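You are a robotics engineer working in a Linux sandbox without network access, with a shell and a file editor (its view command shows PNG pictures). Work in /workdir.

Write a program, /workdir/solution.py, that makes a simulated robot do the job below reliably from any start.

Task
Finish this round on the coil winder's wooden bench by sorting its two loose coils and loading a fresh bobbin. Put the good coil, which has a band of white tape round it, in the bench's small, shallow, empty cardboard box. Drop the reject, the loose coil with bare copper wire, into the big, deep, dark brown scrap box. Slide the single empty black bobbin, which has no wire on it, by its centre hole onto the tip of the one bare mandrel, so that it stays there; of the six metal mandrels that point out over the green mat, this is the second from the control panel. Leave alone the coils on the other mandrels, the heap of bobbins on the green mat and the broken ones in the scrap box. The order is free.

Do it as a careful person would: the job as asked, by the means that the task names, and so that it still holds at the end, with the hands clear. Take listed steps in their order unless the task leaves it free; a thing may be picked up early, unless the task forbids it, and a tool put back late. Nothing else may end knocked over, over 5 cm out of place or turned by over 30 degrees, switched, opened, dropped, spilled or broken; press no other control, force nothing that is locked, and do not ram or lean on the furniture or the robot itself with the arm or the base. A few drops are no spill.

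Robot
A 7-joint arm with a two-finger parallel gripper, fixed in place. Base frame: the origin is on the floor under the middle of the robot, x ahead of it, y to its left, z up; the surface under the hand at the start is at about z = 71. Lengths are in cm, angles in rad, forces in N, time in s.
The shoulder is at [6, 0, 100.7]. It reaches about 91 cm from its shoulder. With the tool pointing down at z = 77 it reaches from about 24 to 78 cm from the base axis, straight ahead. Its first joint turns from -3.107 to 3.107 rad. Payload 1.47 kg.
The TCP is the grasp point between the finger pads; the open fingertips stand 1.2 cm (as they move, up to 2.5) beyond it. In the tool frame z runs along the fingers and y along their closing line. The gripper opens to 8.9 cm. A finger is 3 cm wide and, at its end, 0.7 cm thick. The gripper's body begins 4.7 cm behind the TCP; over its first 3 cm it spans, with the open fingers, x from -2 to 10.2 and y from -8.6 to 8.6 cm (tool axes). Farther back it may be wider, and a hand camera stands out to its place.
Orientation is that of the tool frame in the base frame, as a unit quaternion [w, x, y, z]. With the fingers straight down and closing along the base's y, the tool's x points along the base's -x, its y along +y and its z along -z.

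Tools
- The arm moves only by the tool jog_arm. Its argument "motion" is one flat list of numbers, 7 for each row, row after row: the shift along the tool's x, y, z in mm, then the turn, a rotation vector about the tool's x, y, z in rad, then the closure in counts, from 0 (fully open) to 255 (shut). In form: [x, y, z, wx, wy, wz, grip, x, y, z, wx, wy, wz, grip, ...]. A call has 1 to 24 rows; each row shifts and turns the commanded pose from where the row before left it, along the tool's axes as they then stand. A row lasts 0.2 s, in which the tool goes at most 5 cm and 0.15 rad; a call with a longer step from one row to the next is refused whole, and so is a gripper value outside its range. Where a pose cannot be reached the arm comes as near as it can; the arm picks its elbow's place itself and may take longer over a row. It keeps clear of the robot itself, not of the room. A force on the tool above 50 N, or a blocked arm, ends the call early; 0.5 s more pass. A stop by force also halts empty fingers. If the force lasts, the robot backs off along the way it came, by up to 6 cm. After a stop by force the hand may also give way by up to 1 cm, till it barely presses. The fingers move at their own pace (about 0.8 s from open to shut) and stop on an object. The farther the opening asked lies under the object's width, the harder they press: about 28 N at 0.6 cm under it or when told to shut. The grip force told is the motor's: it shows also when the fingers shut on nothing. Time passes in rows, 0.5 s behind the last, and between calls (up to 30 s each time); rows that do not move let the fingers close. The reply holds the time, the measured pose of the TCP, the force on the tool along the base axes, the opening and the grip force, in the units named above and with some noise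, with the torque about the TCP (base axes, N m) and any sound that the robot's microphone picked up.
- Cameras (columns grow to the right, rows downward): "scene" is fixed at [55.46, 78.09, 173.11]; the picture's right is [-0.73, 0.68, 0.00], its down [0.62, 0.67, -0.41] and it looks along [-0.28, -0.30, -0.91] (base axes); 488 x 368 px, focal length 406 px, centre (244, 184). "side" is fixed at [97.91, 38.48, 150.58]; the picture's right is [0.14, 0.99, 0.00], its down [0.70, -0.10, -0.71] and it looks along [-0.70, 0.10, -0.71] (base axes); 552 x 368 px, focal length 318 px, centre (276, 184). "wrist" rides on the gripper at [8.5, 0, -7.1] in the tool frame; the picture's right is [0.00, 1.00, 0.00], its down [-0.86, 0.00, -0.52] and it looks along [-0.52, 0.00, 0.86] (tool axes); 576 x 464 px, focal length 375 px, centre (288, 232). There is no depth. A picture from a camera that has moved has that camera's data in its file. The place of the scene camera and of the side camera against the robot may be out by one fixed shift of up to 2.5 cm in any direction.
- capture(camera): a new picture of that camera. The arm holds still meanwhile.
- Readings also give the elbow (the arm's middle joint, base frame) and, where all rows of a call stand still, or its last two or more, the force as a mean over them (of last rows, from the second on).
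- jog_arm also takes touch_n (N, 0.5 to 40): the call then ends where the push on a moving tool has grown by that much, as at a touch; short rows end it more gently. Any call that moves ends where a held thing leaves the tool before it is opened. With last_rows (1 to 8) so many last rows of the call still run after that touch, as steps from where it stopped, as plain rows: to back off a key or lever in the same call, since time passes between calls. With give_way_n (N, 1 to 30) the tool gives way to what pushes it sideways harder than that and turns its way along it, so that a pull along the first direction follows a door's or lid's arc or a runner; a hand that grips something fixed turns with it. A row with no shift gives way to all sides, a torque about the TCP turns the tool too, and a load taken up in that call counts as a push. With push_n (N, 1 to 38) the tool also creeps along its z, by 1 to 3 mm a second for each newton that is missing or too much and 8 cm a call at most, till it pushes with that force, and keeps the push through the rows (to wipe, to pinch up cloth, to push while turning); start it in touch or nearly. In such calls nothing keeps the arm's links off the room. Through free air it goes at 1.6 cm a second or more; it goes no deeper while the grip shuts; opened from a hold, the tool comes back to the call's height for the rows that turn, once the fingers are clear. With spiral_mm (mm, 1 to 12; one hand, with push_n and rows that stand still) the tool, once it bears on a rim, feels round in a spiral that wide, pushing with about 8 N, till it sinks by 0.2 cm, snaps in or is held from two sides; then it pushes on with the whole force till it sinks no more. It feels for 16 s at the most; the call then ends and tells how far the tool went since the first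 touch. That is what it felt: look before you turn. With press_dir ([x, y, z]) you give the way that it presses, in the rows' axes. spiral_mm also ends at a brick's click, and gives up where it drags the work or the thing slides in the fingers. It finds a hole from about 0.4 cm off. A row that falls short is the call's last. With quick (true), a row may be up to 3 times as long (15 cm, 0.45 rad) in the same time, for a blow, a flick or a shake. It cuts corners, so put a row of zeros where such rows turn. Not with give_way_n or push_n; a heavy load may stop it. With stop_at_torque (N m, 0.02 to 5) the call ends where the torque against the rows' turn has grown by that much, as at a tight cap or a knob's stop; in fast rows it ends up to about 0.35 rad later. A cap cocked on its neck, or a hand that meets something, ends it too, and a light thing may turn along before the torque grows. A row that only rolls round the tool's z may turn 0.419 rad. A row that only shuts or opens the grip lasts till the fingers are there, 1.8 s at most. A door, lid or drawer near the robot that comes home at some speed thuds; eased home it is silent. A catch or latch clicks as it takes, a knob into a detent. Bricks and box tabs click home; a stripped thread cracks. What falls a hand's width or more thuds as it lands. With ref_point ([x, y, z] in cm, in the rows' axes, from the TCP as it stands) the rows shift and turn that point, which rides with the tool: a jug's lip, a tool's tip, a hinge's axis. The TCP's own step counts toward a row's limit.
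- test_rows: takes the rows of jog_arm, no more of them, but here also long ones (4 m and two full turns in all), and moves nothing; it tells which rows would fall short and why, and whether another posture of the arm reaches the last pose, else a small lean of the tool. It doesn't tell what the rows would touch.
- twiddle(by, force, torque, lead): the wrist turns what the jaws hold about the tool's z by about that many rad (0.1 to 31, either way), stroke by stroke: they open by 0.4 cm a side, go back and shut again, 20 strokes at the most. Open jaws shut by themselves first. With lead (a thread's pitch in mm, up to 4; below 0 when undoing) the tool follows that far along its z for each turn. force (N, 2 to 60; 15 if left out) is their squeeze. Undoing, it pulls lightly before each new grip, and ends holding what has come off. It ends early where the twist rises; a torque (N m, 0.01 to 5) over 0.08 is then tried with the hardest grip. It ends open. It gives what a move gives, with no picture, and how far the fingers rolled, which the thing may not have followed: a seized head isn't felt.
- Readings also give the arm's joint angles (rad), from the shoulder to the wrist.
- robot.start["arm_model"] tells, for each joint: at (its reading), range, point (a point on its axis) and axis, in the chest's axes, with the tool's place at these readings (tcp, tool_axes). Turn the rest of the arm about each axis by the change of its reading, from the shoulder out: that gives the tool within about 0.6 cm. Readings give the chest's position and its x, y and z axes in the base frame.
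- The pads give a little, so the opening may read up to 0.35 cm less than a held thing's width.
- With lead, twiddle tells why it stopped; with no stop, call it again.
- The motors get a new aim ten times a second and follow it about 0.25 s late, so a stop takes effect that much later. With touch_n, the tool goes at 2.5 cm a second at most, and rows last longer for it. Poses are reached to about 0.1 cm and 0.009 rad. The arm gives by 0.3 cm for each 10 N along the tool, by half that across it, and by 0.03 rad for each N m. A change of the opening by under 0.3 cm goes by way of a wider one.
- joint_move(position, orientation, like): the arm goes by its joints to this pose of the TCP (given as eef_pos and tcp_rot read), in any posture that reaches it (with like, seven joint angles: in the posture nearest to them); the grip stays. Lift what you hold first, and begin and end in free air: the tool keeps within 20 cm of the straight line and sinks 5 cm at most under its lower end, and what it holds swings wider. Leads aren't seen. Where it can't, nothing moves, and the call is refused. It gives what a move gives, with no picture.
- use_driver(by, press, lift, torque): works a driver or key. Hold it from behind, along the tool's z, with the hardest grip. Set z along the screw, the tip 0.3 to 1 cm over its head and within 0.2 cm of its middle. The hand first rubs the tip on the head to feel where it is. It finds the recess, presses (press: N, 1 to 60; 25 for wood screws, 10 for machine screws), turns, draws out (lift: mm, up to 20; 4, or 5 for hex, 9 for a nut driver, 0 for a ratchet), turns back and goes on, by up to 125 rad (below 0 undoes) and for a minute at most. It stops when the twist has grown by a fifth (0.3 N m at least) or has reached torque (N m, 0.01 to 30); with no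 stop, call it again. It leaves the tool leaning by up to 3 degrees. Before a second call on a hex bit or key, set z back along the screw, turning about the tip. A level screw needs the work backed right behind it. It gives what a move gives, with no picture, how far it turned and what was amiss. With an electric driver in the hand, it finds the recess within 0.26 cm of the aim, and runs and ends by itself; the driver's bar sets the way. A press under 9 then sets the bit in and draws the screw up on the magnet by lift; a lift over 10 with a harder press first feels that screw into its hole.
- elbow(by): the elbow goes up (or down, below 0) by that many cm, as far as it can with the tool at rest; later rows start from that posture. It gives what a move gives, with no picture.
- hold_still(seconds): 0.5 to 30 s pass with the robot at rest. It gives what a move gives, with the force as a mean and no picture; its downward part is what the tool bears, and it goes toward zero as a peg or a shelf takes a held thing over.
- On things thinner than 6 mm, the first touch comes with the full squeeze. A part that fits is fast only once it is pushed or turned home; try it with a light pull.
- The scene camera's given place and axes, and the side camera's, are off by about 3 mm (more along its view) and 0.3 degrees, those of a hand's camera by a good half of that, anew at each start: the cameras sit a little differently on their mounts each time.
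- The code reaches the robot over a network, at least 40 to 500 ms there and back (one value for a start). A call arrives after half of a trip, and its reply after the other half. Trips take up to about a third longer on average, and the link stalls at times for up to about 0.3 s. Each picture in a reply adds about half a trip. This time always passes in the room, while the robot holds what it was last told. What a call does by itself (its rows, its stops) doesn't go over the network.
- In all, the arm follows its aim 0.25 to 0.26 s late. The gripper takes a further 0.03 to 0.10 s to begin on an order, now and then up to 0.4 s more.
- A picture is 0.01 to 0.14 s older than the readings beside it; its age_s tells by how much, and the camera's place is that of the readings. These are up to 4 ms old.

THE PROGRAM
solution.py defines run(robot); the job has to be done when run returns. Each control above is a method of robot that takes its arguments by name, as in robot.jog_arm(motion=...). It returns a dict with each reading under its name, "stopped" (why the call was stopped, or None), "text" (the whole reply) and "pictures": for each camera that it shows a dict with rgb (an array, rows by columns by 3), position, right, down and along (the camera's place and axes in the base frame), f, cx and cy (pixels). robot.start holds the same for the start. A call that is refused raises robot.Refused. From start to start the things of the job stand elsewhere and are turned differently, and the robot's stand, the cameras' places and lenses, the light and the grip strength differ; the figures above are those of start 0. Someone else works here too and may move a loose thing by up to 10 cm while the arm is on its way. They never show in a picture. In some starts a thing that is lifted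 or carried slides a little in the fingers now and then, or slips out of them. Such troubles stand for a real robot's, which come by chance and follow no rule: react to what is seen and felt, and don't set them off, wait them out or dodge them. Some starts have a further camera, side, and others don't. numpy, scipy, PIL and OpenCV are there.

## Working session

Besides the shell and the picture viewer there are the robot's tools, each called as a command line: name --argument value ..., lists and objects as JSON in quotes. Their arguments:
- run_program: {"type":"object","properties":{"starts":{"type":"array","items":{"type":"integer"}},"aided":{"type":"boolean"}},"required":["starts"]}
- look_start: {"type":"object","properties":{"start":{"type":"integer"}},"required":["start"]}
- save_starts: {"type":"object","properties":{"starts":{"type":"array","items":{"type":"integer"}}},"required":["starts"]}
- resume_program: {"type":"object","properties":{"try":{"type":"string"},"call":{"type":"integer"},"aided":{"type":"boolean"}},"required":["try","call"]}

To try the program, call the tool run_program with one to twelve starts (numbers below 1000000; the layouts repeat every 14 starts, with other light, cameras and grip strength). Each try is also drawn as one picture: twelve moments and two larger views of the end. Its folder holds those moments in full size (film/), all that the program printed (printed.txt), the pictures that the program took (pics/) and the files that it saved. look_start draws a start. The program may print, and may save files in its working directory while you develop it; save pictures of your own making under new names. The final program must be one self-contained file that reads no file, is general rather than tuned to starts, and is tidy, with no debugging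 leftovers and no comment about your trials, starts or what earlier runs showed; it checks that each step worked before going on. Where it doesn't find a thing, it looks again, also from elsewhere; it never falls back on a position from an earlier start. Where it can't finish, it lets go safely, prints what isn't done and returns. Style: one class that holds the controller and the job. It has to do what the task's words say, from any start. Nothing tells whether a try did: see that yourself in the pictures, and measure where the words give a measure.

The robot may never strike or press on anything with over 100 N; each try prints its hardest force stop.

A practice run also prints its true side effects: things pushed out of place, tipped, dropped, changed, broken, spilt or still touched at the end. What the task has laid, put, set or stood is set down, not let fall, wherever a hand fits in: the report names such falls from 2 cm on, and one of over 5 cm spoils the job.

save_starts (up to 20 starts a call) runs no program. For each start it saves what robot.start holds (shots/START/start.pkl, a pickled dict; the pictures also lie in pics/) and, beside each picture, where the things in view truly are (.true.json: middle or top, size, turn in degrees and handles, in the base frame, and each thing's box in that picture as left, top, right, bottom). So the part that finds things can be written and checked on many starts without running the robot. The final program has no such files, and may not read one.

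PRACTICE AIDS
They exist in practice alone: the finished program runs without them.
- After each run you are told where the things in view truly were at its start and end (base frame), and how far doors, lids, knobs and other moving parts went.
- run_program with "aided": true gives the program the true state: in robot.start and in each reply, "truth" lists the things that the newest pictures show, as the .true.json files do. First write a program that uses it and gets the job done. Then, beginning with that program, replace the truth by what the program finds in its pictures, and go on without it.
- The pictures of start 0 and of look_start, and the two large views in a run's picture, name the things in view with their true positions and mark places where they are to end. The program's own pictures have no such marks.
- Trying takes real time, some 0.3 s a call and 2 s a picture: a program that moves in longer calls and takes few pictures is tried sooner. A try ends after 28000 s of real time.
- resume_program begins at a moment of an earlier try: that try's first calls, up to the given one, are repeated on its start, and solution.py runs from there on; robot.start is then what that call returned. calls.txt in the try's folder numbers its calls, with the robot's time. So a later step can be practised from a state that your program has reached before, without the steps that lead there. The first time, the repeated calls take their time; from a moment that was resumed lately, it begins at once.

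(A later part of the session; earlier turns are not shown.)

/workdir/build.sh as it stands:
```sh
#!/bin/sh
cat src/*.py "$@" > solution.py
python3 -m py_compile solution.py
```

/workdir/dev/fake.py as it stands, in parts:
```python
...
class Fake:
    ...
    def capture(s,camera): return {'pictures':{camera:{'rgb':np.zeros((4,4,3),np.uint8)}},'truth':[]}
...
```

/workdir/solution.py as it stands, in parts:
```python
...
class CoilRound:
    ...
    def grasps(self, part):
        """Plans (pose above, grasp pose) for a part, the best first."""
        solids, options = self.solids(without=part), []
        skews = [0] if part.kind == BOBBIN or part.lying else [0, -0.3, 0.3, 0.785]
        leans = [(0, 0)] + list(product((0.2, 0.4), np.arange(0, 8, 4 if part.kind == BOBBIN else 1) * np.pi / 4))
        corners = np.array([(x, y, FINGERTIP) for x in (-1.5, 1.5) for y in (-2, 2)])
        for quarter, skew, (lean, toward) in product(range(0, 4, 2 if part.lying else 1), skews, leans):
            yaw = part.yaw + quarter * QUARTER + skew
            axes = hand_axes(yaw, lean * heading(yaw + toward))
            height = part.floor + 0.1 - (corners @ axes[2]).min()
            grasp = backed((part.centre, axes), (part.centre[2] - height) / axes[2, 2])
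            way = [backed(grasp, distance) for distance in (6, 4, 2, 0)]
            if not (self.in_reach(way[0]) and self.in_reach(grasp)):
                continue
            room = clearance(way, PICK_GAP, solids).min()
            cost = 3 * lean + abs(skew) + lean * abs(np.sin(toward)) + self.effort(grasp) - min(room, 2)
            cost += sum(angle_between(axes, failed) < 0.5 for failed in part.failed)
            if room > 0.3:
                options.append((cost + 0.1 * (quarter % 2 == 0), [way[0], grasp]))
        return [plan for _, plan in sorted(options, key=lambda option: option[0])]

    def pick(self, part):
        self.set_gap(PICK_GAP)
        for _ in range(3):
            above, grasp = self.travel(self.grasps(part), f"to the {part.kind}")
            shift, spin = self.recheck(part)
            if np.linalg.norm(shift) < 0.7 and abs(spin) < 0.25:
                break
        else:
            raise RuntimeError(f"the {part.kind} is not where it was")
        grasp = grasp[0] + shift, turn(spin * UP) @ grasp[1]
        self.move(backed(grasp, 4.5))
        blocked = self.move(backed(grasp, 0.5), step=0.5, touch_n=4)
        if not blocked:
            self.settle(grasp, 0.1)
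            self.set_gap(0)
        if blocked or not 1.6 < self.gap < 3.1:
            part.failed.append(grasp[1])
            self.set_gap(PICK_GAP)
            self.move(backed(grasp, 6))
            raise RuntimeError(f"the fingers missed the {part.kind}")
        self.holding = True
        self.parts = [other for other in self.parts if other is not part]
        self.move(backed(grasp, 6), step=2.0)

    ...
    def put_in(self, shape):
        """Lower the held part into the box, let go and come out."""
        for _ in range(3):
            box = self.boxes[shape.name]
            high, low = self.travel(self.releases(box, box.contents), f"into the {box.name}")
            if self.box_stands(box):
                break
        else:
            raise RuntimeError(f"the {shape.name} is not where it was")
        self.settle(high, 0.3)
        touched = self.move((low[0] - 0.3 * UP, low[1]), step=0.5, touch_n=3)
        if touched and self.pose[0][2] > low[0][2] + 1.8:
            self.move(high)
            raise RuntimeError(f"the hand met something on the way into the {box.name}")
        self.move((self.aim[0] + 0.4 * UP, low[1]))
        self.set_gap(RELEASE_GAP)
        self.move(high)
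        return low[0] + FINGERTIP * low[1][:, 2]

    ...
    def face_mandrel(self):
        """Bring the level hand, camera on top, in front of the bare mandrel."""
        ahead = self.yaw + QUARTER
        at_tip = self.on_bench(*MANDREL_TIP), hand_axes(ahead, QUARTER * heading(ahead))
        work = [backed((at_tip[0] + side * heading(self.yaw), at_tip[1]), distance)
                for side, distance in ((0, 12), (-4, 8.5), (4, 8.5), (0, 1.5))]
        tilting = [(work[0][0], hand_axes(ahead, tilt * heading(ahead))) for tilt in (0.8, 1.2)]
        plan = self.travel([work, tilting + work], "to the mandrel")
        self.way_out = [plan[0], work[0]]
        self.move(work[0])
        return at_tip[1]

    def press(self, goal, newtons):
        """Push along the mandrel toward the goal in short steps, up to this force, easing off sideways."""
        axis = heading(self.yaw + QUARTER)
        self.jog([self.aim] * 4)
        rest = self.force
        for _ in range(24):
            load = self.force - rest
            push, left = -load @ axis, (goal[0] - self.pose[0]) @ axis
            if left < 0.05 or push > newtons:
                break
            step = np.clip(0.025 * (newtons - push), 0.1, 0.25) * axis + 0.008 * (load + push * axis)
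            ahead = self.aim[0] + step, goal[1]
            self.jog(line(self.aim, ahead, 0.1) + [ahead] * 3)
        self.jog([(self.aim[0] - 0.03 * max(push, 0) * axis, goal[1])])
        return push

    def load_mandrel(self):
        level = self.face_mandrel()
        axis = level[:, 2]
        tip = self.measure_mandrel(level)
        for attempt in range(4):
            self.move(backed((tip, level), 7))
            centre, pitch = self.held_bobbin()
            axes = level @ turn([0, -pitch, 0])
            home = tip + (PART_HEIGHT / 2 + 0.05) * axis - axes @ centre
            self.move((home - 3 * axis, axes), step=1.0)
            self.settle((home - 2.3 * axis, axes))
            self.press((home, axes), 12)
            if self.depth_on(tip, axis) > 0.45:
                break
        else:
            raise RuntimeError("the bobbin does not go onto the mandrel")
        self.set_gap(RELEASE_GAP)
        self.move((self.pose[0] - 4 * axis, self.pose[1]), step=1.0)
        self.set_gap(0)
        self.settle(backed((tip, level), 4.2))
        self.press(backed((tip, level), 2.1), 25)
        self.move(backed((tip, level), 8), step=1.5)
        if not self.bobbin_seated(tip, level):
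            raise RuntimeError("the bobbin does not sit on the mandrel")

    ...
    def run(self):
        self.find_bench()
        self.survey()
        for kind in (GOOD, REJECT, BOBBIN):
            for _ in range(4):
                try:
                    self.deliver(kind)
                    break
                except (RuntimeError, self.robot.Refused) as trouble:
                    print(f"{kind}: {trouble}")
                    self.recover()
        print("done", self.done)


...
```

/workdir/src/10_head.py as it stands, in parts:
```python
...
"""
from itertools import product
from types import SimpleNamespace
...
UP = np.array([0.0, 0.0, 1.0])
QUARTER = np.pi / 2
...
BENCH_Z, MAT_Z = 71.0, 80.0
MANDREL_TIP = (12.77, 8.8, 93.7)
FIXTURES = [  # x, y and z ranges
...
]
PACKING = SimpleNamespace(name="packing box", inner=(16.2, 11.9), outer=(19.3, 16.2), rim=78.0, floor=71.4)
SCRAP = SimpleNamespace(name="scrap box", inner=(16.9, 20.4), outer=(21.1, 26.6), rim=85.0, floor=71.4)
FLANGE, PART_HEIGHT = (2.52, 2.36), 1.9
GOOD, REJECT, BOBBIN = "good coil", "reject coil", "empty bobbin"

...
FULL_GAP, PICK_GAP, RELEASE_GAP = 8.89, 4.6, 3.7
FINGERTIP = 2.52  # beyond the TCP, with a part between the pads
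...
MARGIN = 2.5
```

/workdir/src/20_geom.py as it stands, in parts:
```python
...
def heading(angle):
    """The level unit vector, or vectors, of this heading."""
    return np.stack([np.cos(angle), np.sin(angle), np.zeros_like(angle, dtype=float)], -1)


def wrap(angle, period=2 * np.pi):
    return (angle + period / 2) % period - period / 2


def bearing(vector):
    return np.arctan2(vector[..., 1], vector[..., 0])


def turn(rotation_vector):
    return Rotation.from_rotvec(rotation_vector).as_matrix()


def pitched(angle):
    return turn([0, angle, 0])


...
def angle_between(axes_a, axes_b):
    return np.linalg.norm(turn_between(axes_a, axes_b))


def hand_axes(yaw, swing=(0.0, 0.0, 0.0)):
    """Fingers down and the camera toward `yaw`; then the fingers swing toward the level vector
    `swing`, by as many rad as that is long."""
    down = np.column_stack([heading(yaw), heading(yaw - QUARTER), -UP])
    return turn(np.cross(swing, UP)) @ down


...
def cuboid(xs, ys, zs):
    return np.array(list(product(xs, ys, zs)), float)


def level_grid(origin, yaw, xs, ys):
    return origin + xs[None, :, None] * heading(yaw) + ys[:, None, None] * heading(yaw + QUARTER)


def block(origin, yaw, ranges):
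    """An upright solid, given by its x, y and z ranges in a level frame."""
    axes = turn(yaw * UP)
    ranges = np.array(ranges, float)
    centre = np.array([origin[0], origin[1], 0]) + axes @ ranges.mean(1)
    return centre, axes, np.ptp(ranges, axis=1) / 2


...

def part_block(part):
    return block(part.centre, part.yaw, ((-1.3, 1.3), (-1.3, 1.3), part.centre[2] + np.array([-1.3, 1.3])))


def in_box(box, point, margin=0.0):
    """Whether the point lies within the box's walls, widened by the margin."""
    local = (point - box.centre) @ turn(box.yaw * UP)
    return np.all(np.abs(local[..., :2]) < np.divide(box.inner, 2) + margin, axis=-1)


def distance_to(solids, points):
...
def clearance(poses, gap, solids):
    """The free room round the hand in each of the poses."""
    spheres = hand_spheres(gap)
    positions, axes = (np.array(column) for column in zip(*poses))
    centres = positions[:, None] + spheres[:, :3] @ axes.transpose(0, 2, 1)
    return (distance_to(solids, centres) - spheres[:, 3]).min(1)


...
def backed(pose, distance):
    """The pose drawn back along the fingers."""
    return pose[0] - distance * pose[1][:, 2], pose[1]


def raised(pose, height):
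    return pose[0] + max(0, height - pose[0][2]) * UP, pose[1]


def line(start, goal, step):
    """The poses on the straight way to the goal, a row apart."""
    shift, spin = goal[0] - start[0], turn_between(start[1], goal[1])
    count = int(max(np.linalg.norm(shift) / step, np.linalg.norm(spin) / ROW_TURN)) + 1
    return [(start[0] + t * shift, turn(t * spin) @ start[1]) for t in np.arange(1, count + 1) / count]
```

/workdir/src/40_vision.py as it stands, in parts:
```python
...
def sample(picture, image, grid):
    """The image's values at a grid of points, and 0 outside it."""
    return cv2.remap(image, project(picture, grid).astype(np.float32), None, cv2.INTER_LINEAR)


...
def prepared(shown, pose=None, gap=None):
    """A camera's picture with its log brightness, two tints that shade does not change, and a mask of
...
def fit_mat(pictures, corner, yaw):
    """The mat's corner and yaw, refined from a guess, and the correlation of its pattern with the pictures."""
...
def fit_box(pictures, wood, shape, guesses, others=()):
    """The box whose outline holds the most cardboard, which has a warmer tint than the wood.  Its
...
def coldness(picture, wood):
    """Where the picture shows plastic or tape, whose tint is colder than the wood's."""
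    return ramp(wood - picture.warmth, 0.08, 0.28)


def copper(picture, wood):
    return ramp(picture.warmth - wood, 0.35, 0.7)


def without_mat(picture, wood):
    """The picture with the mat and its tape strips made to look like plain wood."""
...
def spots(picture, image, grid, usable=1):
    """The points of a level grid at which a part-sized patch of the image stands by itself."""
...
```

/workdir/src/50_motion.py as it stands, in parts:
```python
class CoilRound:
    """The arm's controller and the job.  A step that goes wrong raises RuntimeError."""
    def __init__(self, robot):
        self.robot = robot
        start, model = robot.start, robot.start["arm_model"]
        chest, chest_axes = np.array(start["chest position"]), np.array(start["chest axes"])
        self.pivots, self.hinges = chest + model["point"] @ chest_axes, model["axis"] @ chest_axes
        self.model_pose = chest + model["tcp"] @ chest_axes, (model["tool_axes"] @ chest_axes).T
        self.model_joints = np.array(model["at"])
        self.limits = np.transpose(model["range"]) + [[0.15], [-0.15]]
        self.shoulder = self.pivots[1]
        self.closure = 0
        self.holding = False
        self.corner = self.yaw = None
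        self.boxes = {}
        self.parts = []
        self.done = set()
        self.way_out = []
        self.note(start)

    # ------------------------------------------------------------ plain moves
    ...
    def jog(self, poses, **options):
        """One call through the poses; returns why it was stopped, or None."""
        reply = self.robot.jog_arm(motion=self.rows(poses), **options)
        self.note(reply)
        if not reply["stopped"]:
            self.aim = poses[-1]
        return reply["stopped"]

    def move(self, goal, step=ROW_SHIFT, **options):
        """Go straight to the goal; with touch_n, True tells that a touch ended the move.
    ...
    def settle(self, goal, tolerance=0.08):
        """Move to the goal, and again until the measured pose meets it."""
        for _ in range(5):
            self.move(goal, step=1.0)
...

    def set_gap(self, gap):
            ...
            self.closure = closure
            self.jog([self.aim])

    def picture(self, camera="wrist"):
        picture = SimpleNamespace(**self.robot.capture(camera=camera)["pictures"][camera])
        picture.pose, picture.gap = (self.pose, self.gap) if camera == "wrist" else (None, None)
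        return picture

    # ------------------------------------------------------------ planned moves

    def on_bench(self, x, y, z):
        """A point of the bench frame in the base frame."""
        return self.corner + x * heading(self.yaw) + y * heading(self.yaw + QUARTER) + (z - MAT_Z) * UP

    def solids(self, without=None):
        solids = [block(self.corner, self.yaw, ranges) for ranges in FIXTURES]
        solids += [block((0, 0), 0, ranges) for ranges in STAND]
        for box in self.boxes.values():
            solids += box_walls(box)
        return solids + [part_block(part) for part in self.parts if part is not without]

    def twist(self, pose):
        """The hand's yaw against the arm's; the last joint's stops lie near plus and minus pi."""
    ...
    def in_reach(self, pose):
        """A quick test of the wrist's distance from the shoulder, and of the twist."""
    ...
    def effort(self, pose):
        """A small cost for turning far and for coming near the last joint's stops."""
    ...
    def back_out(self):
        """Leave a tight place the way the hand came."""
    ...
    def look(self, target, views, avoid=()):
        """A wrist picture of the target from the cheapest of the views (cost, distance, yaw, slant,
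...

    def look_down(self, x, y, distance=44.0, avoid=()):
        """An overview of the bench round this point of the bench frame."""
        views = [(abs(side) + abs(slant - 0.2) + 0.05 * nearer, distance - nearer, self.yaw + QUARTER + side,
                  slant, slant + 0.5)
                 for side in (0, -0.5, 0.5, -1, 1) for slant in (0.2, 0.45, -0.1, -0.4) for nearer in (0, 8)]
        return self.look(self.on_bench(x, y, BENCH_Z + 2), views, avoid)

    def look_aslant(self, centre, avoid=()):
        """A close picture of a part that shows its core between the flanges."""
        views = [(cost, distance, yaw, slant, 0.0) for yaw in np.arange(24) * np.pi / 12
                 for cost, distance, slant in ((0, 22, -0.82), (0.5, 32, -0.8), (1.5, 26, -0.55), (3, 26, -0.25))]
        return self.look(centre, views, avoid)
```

```bash
cd /workdir && cat > src/60_see.py <<'EOF'

    # ------------------------------------------------------------ finding things

    def find_bench(self):
        """Find the mat with any camera; swing the arm aside if none shows it."""
        position, axes = self.pose
        for swing in (0, 0.5, -0.5):
            spin = turn(swing * UP)
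            self.move((self.shoulder + spin @ (position - self.shoulder), spin @ axes))
            for camera in sorted(self.robot.start["pictures"]):
                corner, yaw, quality = find_mat(self.picture(camera))
                if quality > 0.65:
                    self.corner, self.yaw = corner, yaw
                    return
        raise RuntimeError("the green mat is not in sight")

    def bench_grid(self, xs, ys, z, step):
        return level_grid(self.on_bench(0, 0, z), self.yaw, np.arange(*xs, step), np.arange(*ys, step))

    def overview(self, avoid):
        """Pictures of the whole bench, from which the mat, the wood's tint and the boxes are measured."""
        self.open_hand()
        stops = [self.on_bench(x, y, BENCH_Z + 2) for x, y in ((-14, -8), (10, -20), (38, -24))]
        if np.linalg.norm(stops[2] - self.pose[0]) < np.linalg.norm(stops[0] - self.pose[0]):
            stops.reverse()
        pictures = [self.look_down(stop, 0.2, avoid) for stop in stops]
        corner, yaw, quality = fit_mat(pictures, self.corner, self.yaw)
        if quality > 0.7:
            self.corner, self.yaw = corner, yaw
        grid = self.bench_grid((-28, 62), (-38, -3), BENCH_Z, 1.0)
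        tints = [sample(each, each.warmth, grid)[sample(each, each.free, grid) > 0.99] for each in pictures]
        self.wood = np.median(np.concatenate(tints))
        places, found = self.bench_grid((-30, 65), (-38, 12), BENCH_Z, 5.0), []
        for shape in (SCRAP, PACKING):
            box = find_box(pictures, self.wood, shape, places, found)
            if box.quality > 0.45:
                found.append(box)
                self.boxes[shape.name] = box
        return pictures

    def loose_spots(self, picture, floor):
        """Where the picture seems to show parts on the open bench, or on the mat short of the heap."""
        if floor == MAT_Z:
            picture = without_mat(picture, self.wood)
            grid, usable = self.bench_grid((-0.5, 50), (-0.5, 14), floor + 1, 0.2), 1
        else:
            grid, usable = self.bench_grid((-29, 66), (-39.4, 12), floor + 1, 0.2), True
            rise = (picture.position - grid) / (picture.position[2] - floor - 1)
            for height in (0, MAT_Z - floor - 1):
                local = (grid + height * rise - self.corner) @ turn(self.yaw * UP)
                usable &= (local[..., 0] < -0.5) | (local[..., 1] < -0.5)
        found = spots(picture, coldness(picture, self.wood) + copper(picture, self.wood), grid, usable)
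        solids, shares = self.solids(parts=False), np.linspace(0.02, 1, 60)[:, None]
        return [spot for spot in found if not any(in_box(box, spot, 1) for box in self.boxes.values())
                and distance_to(solids, spot + shares * (picture.position - spot)).min() > 0]

    def part_at(self, picture, near, floor):
        """The part that the picture shows within 2.5 cm of this point, or None."""
        found = [spot for spot in self.loose_spots(picture, floor) if np.linalg.norm((spot - near)[:2]) < 2.5]
        if not found:
            return None
        return fit_part(without_mat(picture, self.wood) if floor == MAT_Z else picture, self.wood, found[0], floor)

    def inspect(self, pictures, floor, avoid):
        """Look closely at all that may be a part in the pictures, and note which is which."""
        places, kinds = [], [kind for kind in KINDS if kind not in self.done]
        for spot in (spot for picture in pictures for spot in self.loose_spots(picture, floor)):
            if all(np.linalg.norm(spot - place) > 2.2 for place in places):
                places.append(spot)
        for place in places[:8]:
            picture = self.look_aslant(place, avoid)
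            self.viewpoints.append(picture.position)
            part = self.part_at(picture, place, floor)
            if part is not None and part.looks is not None:
                part.kind = max(kinds, key=part.looks.get)
                self.parts.append(part)

    def locate(self, kind):
        """The part of this kind; if none is known, search the bench, each time from other places."""
        self.viewpoints = []
        for search in range(4):
            rivals = [part for part in self.parts if part.kind == kind]
            sure = len(rivals) == 1 and (kind in self.lifted or rivals[0].looks[kind] > 0.6)
            if rivals and len(self.boxes) == 2 and (sure or search == 3):
                return max(rivals, key=lambda part: part.looks[kind])
            if search < 3:
                avoid, self.parts = list(self.viewpoints), []
                pictures = self.overview(avoid)
                self.viewpoints += [picture.position for picture in pictures]
                if len(self.boxes) == 2:
                    self.inspect(pictures, BENCH_Z, avoid)
                if kind in self.lifted and not any(part.kind == kind for part in self.parts):
                    self.inspect([self.look_down(self.on_bench(13, 4, MAT_Z), 0.7, avoid)], MAT_Z, avoid)
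        raise LookupError(f"the {kind} is nowhere in sight" if len(self.boxes) == 2 else "a box is nowhere in sight")

    def measure_box(self, shape):
        """Look into a box from above: where it stands now, and the places of the parts in it."""
        self.open_hand()
        avoid = []
        for _ in range(3):
            box = self.boxes[shape.name]
            picture = self.look_down(np.r_[box.centre[:2], BENCH_Z + 2], 0.0, avoid)
            span, others = np.arange(-12, 13, 3), [other for other in self.boxes.values() if other is not box]
            seen = find_box([picture], self.wood, shape, level_grid(box.centre, 0, span, span), others)
            if seen.quality > 0.45:
                self.boxes[shape.name] = seen
            if seen.quality > 0.45 and np.linalg.norm(seen.centre - box.centre) < 3:
                span = np.arange(-14, 14, 0.2)
                grid = level_grid(np.r_[seen.centre[:2], shape.floor + 1], 0, span, span)
                seen.contents = [spot for spot in spots(picture, coldness(picture, self.wood), grid) if in_box(seen, spot)]
                return seen
            if seen.quality <= 0.45:
                avoid.append(picture.position)
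        raise RuntimeError(f"the {shape.name} is not where it was")

    def box_stands(self, box):
        """Whether the box, seen from where the hand is, is still in its place."""
        seen = fit_box([self.picture()], self.wood, box, [(box.centre, box.yaw)])
        return seen.quality > 0.25 and np.linalg.norm(seen.centre - box.centre) < 1.5 and abs(seen.yaw - box.yaw) < 0.12

    def measure_mandrel(self, level):
        """The bare mandrel's tip, from three pictures taken with the hand level."""
        near, pictures = self.on_bench(*MANDREL_TIP) if self.tip is None else self.tip, []
        for side in (-4, 4, 0):
            self.move(backed((near + side * level[:, 1], level), 8.5 if side else 7))
            pictures.append(self.picture())
        tip, contrast = fit_mandrel(pictures, near, level)
        if contrast < 2.2:
            raise RuntimeError("the bare mandrel is not where it should be")
        return tip

    def held_bobbin(self):
        """Measure the bobbin's centre in the tool frame, and its pitch about the tool's y."""
        (centre, pitch), (position, axes) = self.grip, self.pose
        centre, change, contrast = fit_bobbin(self.picture(), position + axes @ centre, axes @ pitched(pitch))
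        self.grip = (centre - position) @ axes, pitch + change
        if contrast < 1.9 or abs(self.grip[1]) > 0.35:
            raise RuntimeError("the bobbin sits badly in the fingers")
        return self.grip

    def depth_on_mandrel(self, level):
        """How far the tip reaches into a bobbin that hangs on it, or None if there is none."""
        self.move(backed((self.tip, level), 7))
        picture = self.picture()
        centre, _, contrast = fit_bobbin(picture, self.tip + 0.4 * level[:, 2], level)
        eye, sight = (picture.position - self.tip) @ level, (centre - picture.position) @ level
        _, aside, inward = eye - sight * eye[0] / sight[0]
        flange, plate = (np.median(sample(picture, picture.light, self.tip + cuboid(*ranges)[None] @ level.T))
                         for ranges in (((-0.85, 0.85), (-0.75, 0.75), [inward - 0.95]), ((1.8, 2.1), (-1, 1), [1.82])))
        if contrast > 1.6 and abs(aside) < 0.25 and flange < plate - 0.45:
            return inward + PART_HEIGHT / 2
        return None
EOF
cat > src/70_job.py <<'EOF'

    # ------------------------------------------------------------ picking and placing

    def grasps(self, part):
        """Plans (pose above, grasp pose) for a part, the best first."""
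        solids, options = self.solids(without=part), []
        square = part.kind == BOBBIN or part.lying
        skews = [0] if square else [0, -0.3, 0.3, 0.785]
        leans = [(0, 0)] + list(product((0.2, 0.4, 0.7), np.arange(0, 8, 4 if part.kind == BOBBIN else 1) * np.pi / 4))
        quarters = (0, 2) if part.lying and part.kind == BOBBIN else range(4)
        for quarter, skew, (lean, toward) in product(quarters, skews, leans):
            yaw = part.yaw + quarter * QUARTER + skew
            axes = hand_axes(yaw, lean * heading(yaw + toward))
            height = part.floor + 0.1 - (FINGER_ENDS @ axes[2]).min()
            grasp = backed((part.centre, axes), (part.centre[2] - height) / axes[2, 2])
            if lean > 0.3:
                grasp = grasp[0] + 1.6 * lean ** 2 * heading(yaw + toward), axes
            way = [backed(grasp, distance) for distance in (6, 4, 2, 0)]
            if not (self.in_reach(way[0]) and self.in_reach(grasp)):
                continue
            room = clearance(way, PICK_GAP, solids).min()
            cost = 3 * lean + abs(skew) + lean * abs(np.sin(toward)) + self.effort(grasp) - min(room, 2)
            cost += sum(angle_between(axes, missed) < 0.5 for missed in self.missed_grasps)
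            if room > 0.3:
                options.append((cost + 0.1 * (quarter % 2 == 0), [way[0], grasp]))
        return [plan for _, plan in sorted(options, key=lambda option: option[0])]

    def pick(self, part):
        """Come over the part, see that it is still there, grip it and lift it."""
        self.open_hand(PICK_GAP)
        for _ in range(3):
            above, grasp = self.travel(self.grasps(part), f"to the {part.kind}")
            seen = self.part_at(self.picture(), part.centre, part.floor)
            if seen is None:
                break
            shift, spin = seen.centre - part.centre, wrap(seen.yaw - part.yaw, np.pi if part.lying else QUARTER)
            steady = seen.lying == part.lying and np.linalg.norm(shift) < 0.7 and abs(spin) < 0.25
            part.centre, part.axis, part.yaw, part.lying = seen.centre, seen.axis, seen.yaw, seen.lying
            if steady:
                self.way_out = [above]
                return self.grip_at((grasp[0] + shift, turn(spin * UP) @ grasp[1]), part)
        raise RuntimeError(f"the {part.kind} is not where it was")

    def grip_at(self, grasp, part):
        self.move(backed(grasp, 4.5))
        blocked = self.move(backed(grasp, 0.5), step=0.5, touch_n=4)
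        if not blocked:
            self.settle(grasp, 0.1)
            self.set_gap(0)
        if blocked or not 1.6 < self.gap < 3.1:
            self.missed_grasps.append(grasp[1])
            self.set_gap(PICK_GAP)
            raise RuntimeError(f"the fingers missed the {part.kind}")
        hole = part.axis @ grasp[1]
        self.grip = (part.centre - grasp[0]) @ grasp[1] * [1, 0, 1], wrap(np.arctan2(hole[0], hole[2]), np.pi)
        self.holding = True
        self.lifted.add(part.kind)
        self.parts = [other for other in self.parts if other is not part]
        self.back_out()

    def lower_and_release(self, low, slack):
        """Go down to the pose, which has to come within the slack before anything is touched; let go."""
        touched = self.move((low[0] - 0.3 * UP, low[1]), step=0.5, touch_n=3)
        if touched and self.pose[0][2] > low[0][2] + slack:
            raise RuntimeError("the hand met something on its way down")
        self.move((self.aim[0] + 0.4 * UP, low[1]))
        self.set_gap(RELEASE_GAP)
        self.back_out()

    def set_down(self):
        """Stand the held part on an open place of the bench, tilting the hand as the grip needs."""
        centre, pitch = self.grip
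        tilt = np.clip(wrap(-pitch - 0.6, np.pi) + 0.6, -0.45, 1.2)
        ends = np.vstack([FINGER_ENDS, centre + cuboid((-1.2, 1.2), [0], (-0.95, 0.95)) @ pitched(pitch).T])
        solids, options = self.solids(), []
        for spot, yaw in product(self.bench_grid((-4, 25), (-32, -11), BENCH_Z, 4).reshape(-1, 3), np.arange(16) * np.pi / 8):
            axes = hand_axes(yaw, tilt * heading(yaw))
            low = spot - axes @ centre * [1, 1, 0] + (0.1 - (ends @ axes[2]).min()) * UP, axes
            plan = [(low[0] + 8 * UP, hand_axes(yaw, min(tilt, 0.7) * heading(yaw))), (low[0] + 4 * UP, axes), low]
            if all(map(self.in_reach, plan)) and clearance(plan, PICK_GAP, solids).min() > MARGIN:
                cost = self.effort(low) + abs(tilt) * abs(self.twist(low)) + 0.03 * np.linalg.norm(low[0] - self.pose[0])
                options.append((cost - 0.5 * min(distance_to(solids, spot), 11), plan))
        *self.way_out, low = self.travel([plan for _, plan in sorted(options, key=lambda option: option[0])], "to the bench")
        self.move(self.way_out[-1])
        self.lower_and_release(low, 2.5)

    def releases(self, box):
        """Plans (pose above the box, pose in it), clear of its contents.  Only the scrap box may be let
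        go into from higher up than just over its floor."""
        solids, options = self.solids() + [part_block(spot) for spot in box.contents], []
        outward, ahead = heading(bearing(box.centre - self.shoulder)), heading(self.yaw + QUARTER)
        swings = [0 * UP] + [lean * way for lean in (0.2, 0.4) for way in (outward, ahead)] + [0.6 * outward]
        places = level_grid(box.centre, box.yaw, *(np.linspace(-0.3, 0.3, 7) * size for size in box.inner)).reshape(-1, 3)
        for swing, yaw in product(swings, box.yaw + np.arange(16) * np.pi / 8):
            axes, lean = hand_axes(yaw, swing), np.linalg.norm(swing)
            lift = (box.floor + 0.1 + 2 * np.sin(lean) - box.centre[2]) * UP - FINGERTIP * axes[:, 2]
            for place in places:
                low = place + lift, axes
                if self.in_reach(low) and self.in_reach(raised(low, box.rim + 9)):
                    cost = 3 * lean + 0.05 * np.linalg.norm(place - box.centre) + self.effort(low)
                    cost += sum(2 * max(0, 5.5 - np.linalg.norm((place - spot)[:2])) for spot in box.contents)
                    options.append((cost, low))
        if not options:
            return []
        costs, lows = zip(*options)
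        rises, room, scores = np.arange(box.rim - box.floor + 9, -1, -2).clip(0), np.inf, []
        rises[-1] = 0
        for rise in rises:
            room = np.minimum(room, clearance([(position + rise * UP, axes) for position, axes in lows], RELEASE_GAP, solids))
            allowed = (room > 1) & (rise <= box.drop)
            scores.append(np.where(allowed, np.add(costs, 0.4 * rise - 2 * np.minimum(room, 2.2)), np.inf))
        heights, best = rises[np.argmin(scores, axis=0)], np.min(scores, axis=0)
        return [[raised(lows[i], box.rim + 9), (lows[i][0] + heights[i] * UP, lows[i][1])]
                for i in np.argsort(best) if np.isfinite(best[i])]

    def put_in(self, shape):
        """Lower the held coil into the box, let go and come out."""
        for _ in range(3):
            box = self.boxes[shape.name]
            high, low = self.travel(self.releases(box), f"into the {box.name}")
            if self.box_stands(box):
                self.settle(high, 0.3)
                self.way_out = [high]
                return self.lower_and_release(low, 1.8)
            self.measure_box(shape)
        raise RuntimeError(f"the {shape.name} is not where it was")

    # ------------------------------------------------------------ loading the mandrel

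    def face_mandrel(self):
        """Bring the level hand, camera on top, in front of the mandrel; returns the hand's axes there."""
        ahead = self.yaw + QUARTER
        tip, level = self.on_bench(*MANDREL_TIP), hand_axes(ahead, QUARTER * heading(ahead))
        if not (self.way_out and angle_between(self.way_out[-1][1], level) < 0.1):
            work = [backed((tip + side * level[:, 1], level), distance)
                    for side, distance in ((0, 12), (-4, 8.5), (4, 8.5), (0, 1.5))]
            tilting = [(work[0][0], hand_axes(ahead, tilt * heading(ahead))) for tilt in (0.8, 1.2)]
            self.way_out = [self.travel([work, tilting + work], "to the mandrel")[0], work[0]]
            self.move(work[0])
        return level

    def press(self, goal, newtons):
        """Push along the mandrel toward the goal in short steps, up to this force, easing off sideways."""
        axis, push = heading(self.yaw + QUARTER), 0
        self.jog([self.aim] * 4)
        rest = self.force
        for _ in range(24):
            load = self.force - rest
            push = -load @ axis
            if (goal[0] - self.pose[0]) @ axis < 0.05 or push > newtons:
                break
            step = np.clip(0.025 * (newtons - push), 0.1, 0.25) * axis + 0.008 * (load + push * axis)
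            ahead = self.aim[0] + step, goal[1]
            self.jog(line(self.aim, ahead, 0.1) + [ahead] * 3)
        self.jog([(self.aim[0] - 0.03 * max(push, 0) * axis, goal[1])])

    def held_bobbin_offset(self, level):
        """Where the mouth of the held bobbin's hole is from the tip: up, sideways and onto the mandrel."""
        centre, pitch = self.held_bobbin()
        mouth = self.pose[0] + self.pose[1] @ (centre + pitched(pitch)[:, 2] * PART_HEIGHT / 2)
        return (mouth - self.tip) @ level

    def slide_on(self):
        """Line the held bobbin up with the mandrel, press it on until it holds, and let go."""
        level = self.face_mandrel()
        self.tip, axis, misses = self.measure_mandrel(level), level[:, 2], 0
        self.held_bobbin()
        for _ in range(8):
            centre, pitch = self.grip
            axes = level @ pitched(-pitch)
            home = self.tip + PART_HEIGHT / 2 * axis - axes @ centre
            self.move((home - 3.2 * axis, axes), step=1.0)
            self.settle((home - 2.4 * axis, axes))
            if np.abs(self.held_bobbin_offset(level)[:2]).max() > 0.12:
                continue
            self.press((home, axes), 12)
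            up, aside, depth = self.held_bobbin_offset(level)
            if depth < 0.45 and np.hypot(up, aside) < 0.3 and misses:
                self.jog([self.aim] * 5, push_n=12, spiral_mm=4, press_dir=(axis @ axes).tolist())
                self.aim = self.pose
                up, aside, depth = self.held_bobbin_offset(level)
            if depth >= 0.45 and np.hypot(up, aside) < 0.4:
                self.set_gap(RELEASE_GAP)
                return self.move((self.pose[0] - 4 * axis, self.pose[1]), step=1.0)
            self.move((self.pose[0] - 1.5 * axis, self.pose[1]), step=1.0)
            misses += 1
        raise RuntimeError("the bobbin does not go onto the mandrel")

    def push_home(self):
        """Push a bobbin that hangs on the mandrel home with the shut fingertips; whether it then sits."""
        level = self.face_mandrel()
        self.move(backed((self.tip, level), 7))
        self.set_gap(0)
        for newtons in (25, 30, 35, None):
            depth = self.depth_on_mandrel(level)
            if depth is None or depth > 1.55 or newtons is None:
                return depth is not None and depth > 1.2
            self.settle(backed((self.tip, level), FINGERTIP + PART_HEIGHT - min(depth, 0.8) + 0.6))
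            self.press(backed((self.tip, level), FINGERTIP - 0.4), newtons)

    # ------------------------------------------------------------ the job

    def deliver(self, kind):
        """Take the part to its place."""
        shape = BOX_FOR.get(kind)
        if not self.holding:
            part = self.locate(kind)
            if shape:
                self.counts.setdefault(kind, len(self.measure_box(shape).contents))
            self.pick(part)
        elif shape:
            self.measure_box(shape)
        else:
            return self.set_down()
        if shape:
            self.put_in(shape)
        elif abs(self.grip[1]) > 0.1:
            self.set_down()
        else:
            self.slide_on()

    def arrived(self, kind):
        """Whether the part, once lifted and let go of, is seen in its place."""
        if self.holding or kind not in self.lifted:
            return False
        if kind == BOBBIN:
            return self.tip is not None and self.push_home()
        return len(self.measure_box(BOX_FOR[kind]).contents) > self.counts[kind]

    def finish(self, kind):
        """Deliver the part until it is seen in its place; after any trouble, look at the bench anew."""
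        self.missed_grasps = []
        for _ in range(8):
            try:
                if self.arrived(kind):
                    return self.done.add(kind)
                self.deliver(kind)
            except (RuntimeError, self.robot.Refused) as trouble:
                print(f"{kind}: {trouble}")
                if not self.holding:
                    self.parts = []
            except LookupError as trouble:
                return print(trouble)

    def empty_hand(self):
        """Set down what is still held; False if that cannot be done."""
        for _ in range(3):
            if self.holding:
                with suppress(RuntimeError, self.robot.Refused):
                    self.set_down()
        return not self.holding

    def run(self):
        try:
            self.find_bench()
            for kind in KINDS:
                self.finish(kind)
                if not self.empty_hand():
                    break
            self.open_hand()
            self.look_down(self.on_bench(10, -20, BENCH_Z), 0.2)
        except (RuntimeError, self.robot.Refused) as trouble:
            print(trouble)
        for kind in KINDS:
            print(f"{kind}: {'done' if kind in self.done else 'NOT DONE'}")


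def run(robot):
    CoilRound(robot).run()
EOF
python3 - <<'EOF'
import re
s=open('src/10_head.py').read()
s=s.replace('from itertools','from contextlib import suppress\nfrom itertools')
s=s.replace('MANDREL_TIP = (12.77, 8.8, 93.7)','MANDREL_TIP = (12.6, 9.1, 93.7)')
s=s.replace('rim=78.0, floor=71.4)','rim=78.0, floor=71.4, drop=0)').replace('rim=85.0, floor=71.4)','rim=85.0, floor=71.4, drop=15)')
s=s.replace('GOOD, REJECT, BOBBIN = "good coil", "reject coil", "empty bobbin"','KINDS = GOOD, REJECT, BOBBIN = "good coil", "reject coil", "empty bobbin"\nBOX_FOR = {GOOD: PACKING, REJECT: SCRAP}')
s=s.replace('STAND =','FINGER_ENDS = np.array([(x, y, FINGERTIP) for x in (-1.5, 1.5) for y in (-2, 2)])\nSTAND =')
open('src/10_head.py','w').write(s)
s=open('src/20_geom.py').read()
s=s.replace('''def part_block(part):
    return block(part.centre, part.yaw, ((-1.3, 1.3), (-1.3, 1.3), part.centre[2] + np.array([-1.3, 1.3])))''','''def part_block(centre):
    return centre, np.eye(3), np.full(3, 1.3)''')
open('src/20_geom.py','w').write(s)
s=open('src/50_motion.py').read()
a=s.index("        self.closure = 0"); b=s.index("        self.note(start)")
s=s[:a]+'''        self.closure = 0
        self.holding = False
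        self.grip = None  # the held part's centre in the tool frame, and its pitch
        self.way_out = []  # poses to go back through, the last first
        self.corner = self.yaw = self.wood = self.tip = None
        self.boxes, self.parts, self.viewpoints, self.missed_grasps = {}, [], [], []
        self.counts = {}  # for each coil, the parts that were in its box before
        self.lifted, self.done = set(), set()
'''+s[b:]
a=s.index("    def picture("); b=s.index("    # ------------------------------------------------------------ planned")
s=s[:a]+'''    def open_hand(self, gap=FULL_GAP):
        """Come out into the open and, unless a part is held, open the fingers."""
        self.back_out()
        if not self.holding:
            self.set_gap(gap)

    def picture(self, camera="wrist"):
        shown = self.robot.capture(camera=camera)["pictures"][camera]
        return prepared(shown, self.pose if camera == "wrist" else None, self.gap)

'''+s[b:]
s=s.replace("def solids(self, without=None):","def solids(self, parts=True, without=None):").replace("[part_block(part) for part in self.parts if part is not without]","[part_block(part.centre) for part in self.parts if parts and part is not without]")
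a=s.index("    def look_down("); b=s.index("    def look_aslant")
s=s[:a]+'''    def look_down(self, target, slant, avoid=()):
        """A picture of the target from well above, best with this slant toward the machine."""
        views = [(abs(side) + abs(change) + 0.05 * nearer, 44 - nearer, self.yaw + QUARTER + side,
                  slant + change, slant + change + 0.5)
                 for side in (0, -0.5, 0.5, -1, 1) for change in (0, 0.25, -0.3, -0.6) for nearer in (0, 8)]
        return self.look(target, views, avoid)

'''+s[b:]
open('src/50_motion.py','w').write(s)
EOF
cat > dev/log.py <<'EOF'


import pickle, sys, builtins, time
def log(*a): builtins.print(*a, file=open("log.txt", "a"))
def print(*a): log("!!", *a); builtins.print(*a) if "NOT" in str(a) or "CRASH" in str(a) or ": done" not in str(a) else None
np.set_printoptions(precision=2, suppress=True, linewidth=200)
def _traced(f, show):
    def g(*a, **k):
        r = f(*a, **k); log("   ." + f.__name__, show(r, *a)); return r
    return g
find_mat = _traced(find_mat, lambda r, *a: "q%.2f" % r[2])
find_box = _traced(find_box, lambda r, *a: "%s %s %.2f q%.2f" % (r.name, r.centre[:2], r.yaw, r.quality))
fit_part = _traced(fit_part, lambda r, *a: r and "%s %.0f ly%d q%.2f %s" % (r.centre, np.degrees(r.yaw), r.lying, r.quality, r.looks and np.array([r.looks[k] for k in KINDS])))
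fit_mandrel = _traced(fit_mandrel, lambda r, p, near, level: "%s k%.2f" % ((r[0] - near) @ level, r[1]))
fit_bobbin = _traced(fit_bobbin, lambda r, p, near, axes: "%s pitch %.2f k%.2f" % ((r[0] - near) @ axes, r[1], r[2]))
class Log(CoilRound):
    def __init__(s, robot):
        s.T = {}; s.n = 0; s.clock = 0; s.calls = 0
        super().__init__(robot)
    def note(s, o):
        s.clock = o["clock"]; s.calls += 1
        if o["stopped"]: log("   [stop %.1f]" % s.clock, o["stopped"][:60 if "as was asked" in o["stopped"] else 250], o["eef_pos"], o["finger_gap"])
        super().note(o)
    def picture(s, camera="wrist"):
        o = s.robot.capture(camera=camera); shown = o["pictures"][camera]
        f = sys._getframe(1); tags = []
        while f and f.f_code.co_name != "run": tags.append(f.f_code.co_name); f = f.f_back
        d = dict(shown); d["rgb"] = cv2.imencode(".png", shown["rgb"][..., ::-1])[1]
        d.update(pose=s.pose if camera == "wrist" else None, gap=s.gap, truth=o.get("truth"), tags=tags, clock=s.clock, kind=getattr(s, "kind", None), corner=s.corner, yaw=s.yaw, holding=s.holding, camera=camera, wood=s.wood, tip=s.tip, grip=s.grip, boxes={k: vars(b) for k, b in s.boxes.items()})
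        pickle.dump(d, open("p%03d.pkl" % s.n, "wb")); log("  p%03d" % s.n, *[t for t in tags if t not in ("look", "finish")][:3]); s.n += 1
        return prepared(shown, d["pose"], s.gap)
    def hop(s, pose, joints):
        ok = super().hop(pose, joints)
        if not ok: log("   hop failed", joints, s.joints)
        return ok
    def deliver(s, kind):
        s.kind = kind; log("==", kind, "t=%.0f calls=%d pics=%d" % (s.clock, s.calls, s.n)); super().deliver(kind)
    def travel(s, plans, purpose):
        if not plans: log("   no plans", purpose)
        plan = super().travel(plans, purpose)
        w = np.arccos(-plan[-1][1][2, 2] * 0.999999)
        log("  ", purpose, [i for i, q in enumerate(plans) if q is plan][0], (plan[-1][0] - s.corner + 80 * UP) @ turn(s.yaw * UP), "tw %.1f lean %.2f" % (s.twist(plan[-1]), w), "room %.1f" % clearance(plan[-1:], s.gap, [q for q in s.solids() if distance_to([q], plan[-1][0] + 2 * plan[-1][1][:, 2]) > 0.3])[0], np.array(s.joints))
        return plan
    def press(s, aim, n):
        super().press(aim, n); log("   press", (s.pose[0] - aim[0]) @ aim[1], s.force @ aim[1])
    def measure_box(s, shape):
        r = super().measure_box(shape); log("   contents", *[c[:2] for c in r.contents]); return r
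    def box_stands(s, box):
        r = super().box_stands(box); r or log("!! box moved?"); return r
    def held_bobbin_offset(s, level):
        r = super().held_bobbin_offset(level); log("   offset", r, s.grip[0], "%.2f" % s.grip[1]); return r
    def depth_on_mandrel(s, level):
        r = super().depth_on_mandrel(level); log("   depth", r); return r
Runner = Log
def run(robot):
    s = Runner(robot)
    try: s.run()
    except Exception:
        import traceback; log(traceback.format_exc()); print("CRASH", traceback.format_exc().splitlines()[-1])
    log("t=%.0f calls=%d pics=%d" % (s.clock, s.calls, s.n))
EOF
./build.sh dev/log.py && wc -l solution.py src/* && python3 -m pyflakes solution.py 2>/dev/null | head
```

```text
  1261 solution.py
    47 src/10_head.py
   135 src/20_geom.py
   343 src/40_vision.py
   255 src/50_motion.py
   152 src/60_see.py
   269 src/70_job.py
  2462 total
```

run_program --starts '[400,401]'

```text
start 400: the program ran to its end; ended at 224 s after 146 calls; force stops 0; side effects: none; picture: runs/018_start400/film.png
truly, at the start (base frame, cm): taped coil middle [42.2, -37.4, 71.9], turned 56.0 degrees; empty packing box middle [28.8, -73.1, 74.5], turned 14.0 degrees; loosely wound reject coil middle [30.2, -14.8, 71.9], turned -170.0 degrees; brown scrap box middle [50.9, -6.2, 78.0], turned -76.0 degrees; empty bobbin middle [26.9, -31.2, 71.9], turned 131.0 degrees; second side A mandrel top [69.8, -32.6, 94.1], turned -90.0 degrees; broken bobbin middle [46.3, -10.6, 72.3], turned -80.0 degrees; wound coil middle [69.8, -22.6, 93.7], turned -90.0 degrees; emergency stop knob middle [71.0, 5.4, 94.6], slid to 0.0 (shut 0.0, open 0.7); turret clamp lever middle [72.2, -13.0, 91.4], turned to -0.0 degrees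 (shut 0.0, open 55.0); yellow reset button middle [73.0, 1.3, 93.5], slid to -0.0 (shut 0.0, open 0.4); tape strip middle [60.7, -23.7, 80.0], turned -86.0 degrees; red stop button middle [74.1, -3.0, 93.3], slid to -0.0 (shut 0.0, open 0.4); broken bobbin middle [53.7, -6.4, 72.3], turned -40.0 degrees; tape strip middle [60.9, -25.1, 80.0], turned -86.0 degrees; tape strip length middle [61.9, -23.6, 80.0], turned to -0.1 degrees (shut 0.0, open 110.0)
truly, at the end (base frame, cm): taped coil middle [29.0, -75.7, 72.3], turned 31.0 degrees; empty packing box middle [28.7, -72.9, 74.5], turned 14.0 degrees; loosely wound reject coil middle [47.8, -3.9, 72.3], turned -144.0 degrees; brown scrap box middle [51.0, -6.2, 78.0], turned -76.0 degrees; empty bobbin middle [69.9, -32.6, 93.7], turned 2.0 degrees; second side A mandrel top [69.8, -32.6, 94.1], turned -90.0 degrees; tape strip middle [60.7, -33.8, 80.0], turned -87.0 degrees; tape strip middle [60.6, -36.8, 80.0], turned -87.0 degrees; broken bobbin middle [46.3, -10.6, 72.3], turned -80.0 degrees; wound coil middle [69.8, -22.6, 93.7], turned -90.0 degrees; wound coil middle [69.8, -42.6, 93.7], turned -90.0 degrees
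truly, parts that move: emergency stop knob slides from 0 (shut) to 7 (open) mm: 0 at the start, 0 to 0 on the way, 0 at the end; turret clamp lever turns from 0 (shut) to 55 (open) degrees: -0 at the start, -0 to -0 on the way, -0 at the end; yellow reset button slides from 0 (shut) to 4 (open) mm: -0 at the start, -0 to -0 on the way, -0 at the end; red stop button slides from 0 (shut) to 4 (open) mm: -0 at the start, -0 to -0 on the way, -0 at the end; tape strip length turns from 0 (shut) to 110 (open) degrees: -0.1 at the start, -0.1 to -0.1 on the way, -0.1 at the end; green start button slides from 0 (shut) to 4 (open) mm: -0 at the start, -0 to -0 on the way, -0 at the end; tape strip length turns from 0 (shut) to 110 (open) degrees: -0.1 at the start, -0.1 to -0.1 on the way, -0.1 at the end; tape strip length turns from 0 (shut) to 110 (open) degrees: 0.1 at the start, 0.1 to 0.1 on the way, 0.1 at the end

start 401: the program ran to its end; ended at 213 s after 142 calls; force stops 0; side effects: none; picture: runs/018_start401/film.png
truly, at the start (base frame, cm): taped coil middle [45.9, -41.8, 71.9], turned 136.0 degrees; empty packing box middle [29.1, -57.0, 74.5], turned 56.0 degrees; loosely wound reject coil middle [36.4, -21.1, 71.9], turned -132.0 degrees; brown scrap box middle [61.0, -7.0, 78.0], turned -95.0 degrees; empty bobbin middle [31.8, -35.0, 71.9], turned -136.0 degrees; second side A mandrel top [69.8, -37.6, 94.1], turned -90.0 degrees
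truly, at the end (base frame, cm): taped coil middle [29.2, -56.9, 72.3], turned 79.0 degrees; empty packing box middle [29.1, -57.0, 74.5], turned 56.0 degrees; loosely wound reject coil middle [58.7, -5.3, 72.3], turned -141.0 degrees; brown scrap box middle [61.0, -7.0, 78.0], turned -95.0 degrees; empty bobbin middle [69.9, -37.6, 93.7], turned -90.0 degrees; second side A mandrel top [69.8, -37.6, 94.1], turned -90.0 degrees; tape strip middle [60.7, -38.8, 80.0], turned -87.0 degrees; tape strip middle [60.6, -41.8, 80.0], turned -87.0 degrees; wound coil middle [69.8, -27.6, 93.7], turned -90.0 degrees; wound coil middle [69.8, -47.6, 93.7], turned -90.0 degrees
truly, parts that move: turret clamp lever turns from 0 (shut) to 55 (open) degrees: -0 at the start, -0 to -0 on the way, -0 at the end; emergency stop knob slides from 0 (shut) to 7 (open) mm: 0 at the start, 0 to 0 on the way, 0 at the end; yellow reset button slides from 0 (shut) to 4 (open) mm: -0 at the start, -0 to -0 on the way, -0 at the end; red stop button slides from 0 (shut) to 4 (open) mm: -0 at the start, -0 to -0 on the way, -0 at the end; green start button slides from 0 (shut) to 4 (open) mm: -0 at the start, -0 to -0 on the way, -0 at the end; tape strip length turns from 0 (shut) to 110 (open) degrees: -0.1 at the start, -0.1 to -0.1 on the way, -0.1 at the end; tape strip length turns from 0 (shut) to 110 (open) degrees: -0.1 at the start, -0.1 to -0.1 on the way, -0.1 at the end; tape strip length turns from 0 (shut) to 110 (open) degrees: -0.1 at the start, -0.1 to -0.1 on the way, -0.1 at the end
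```

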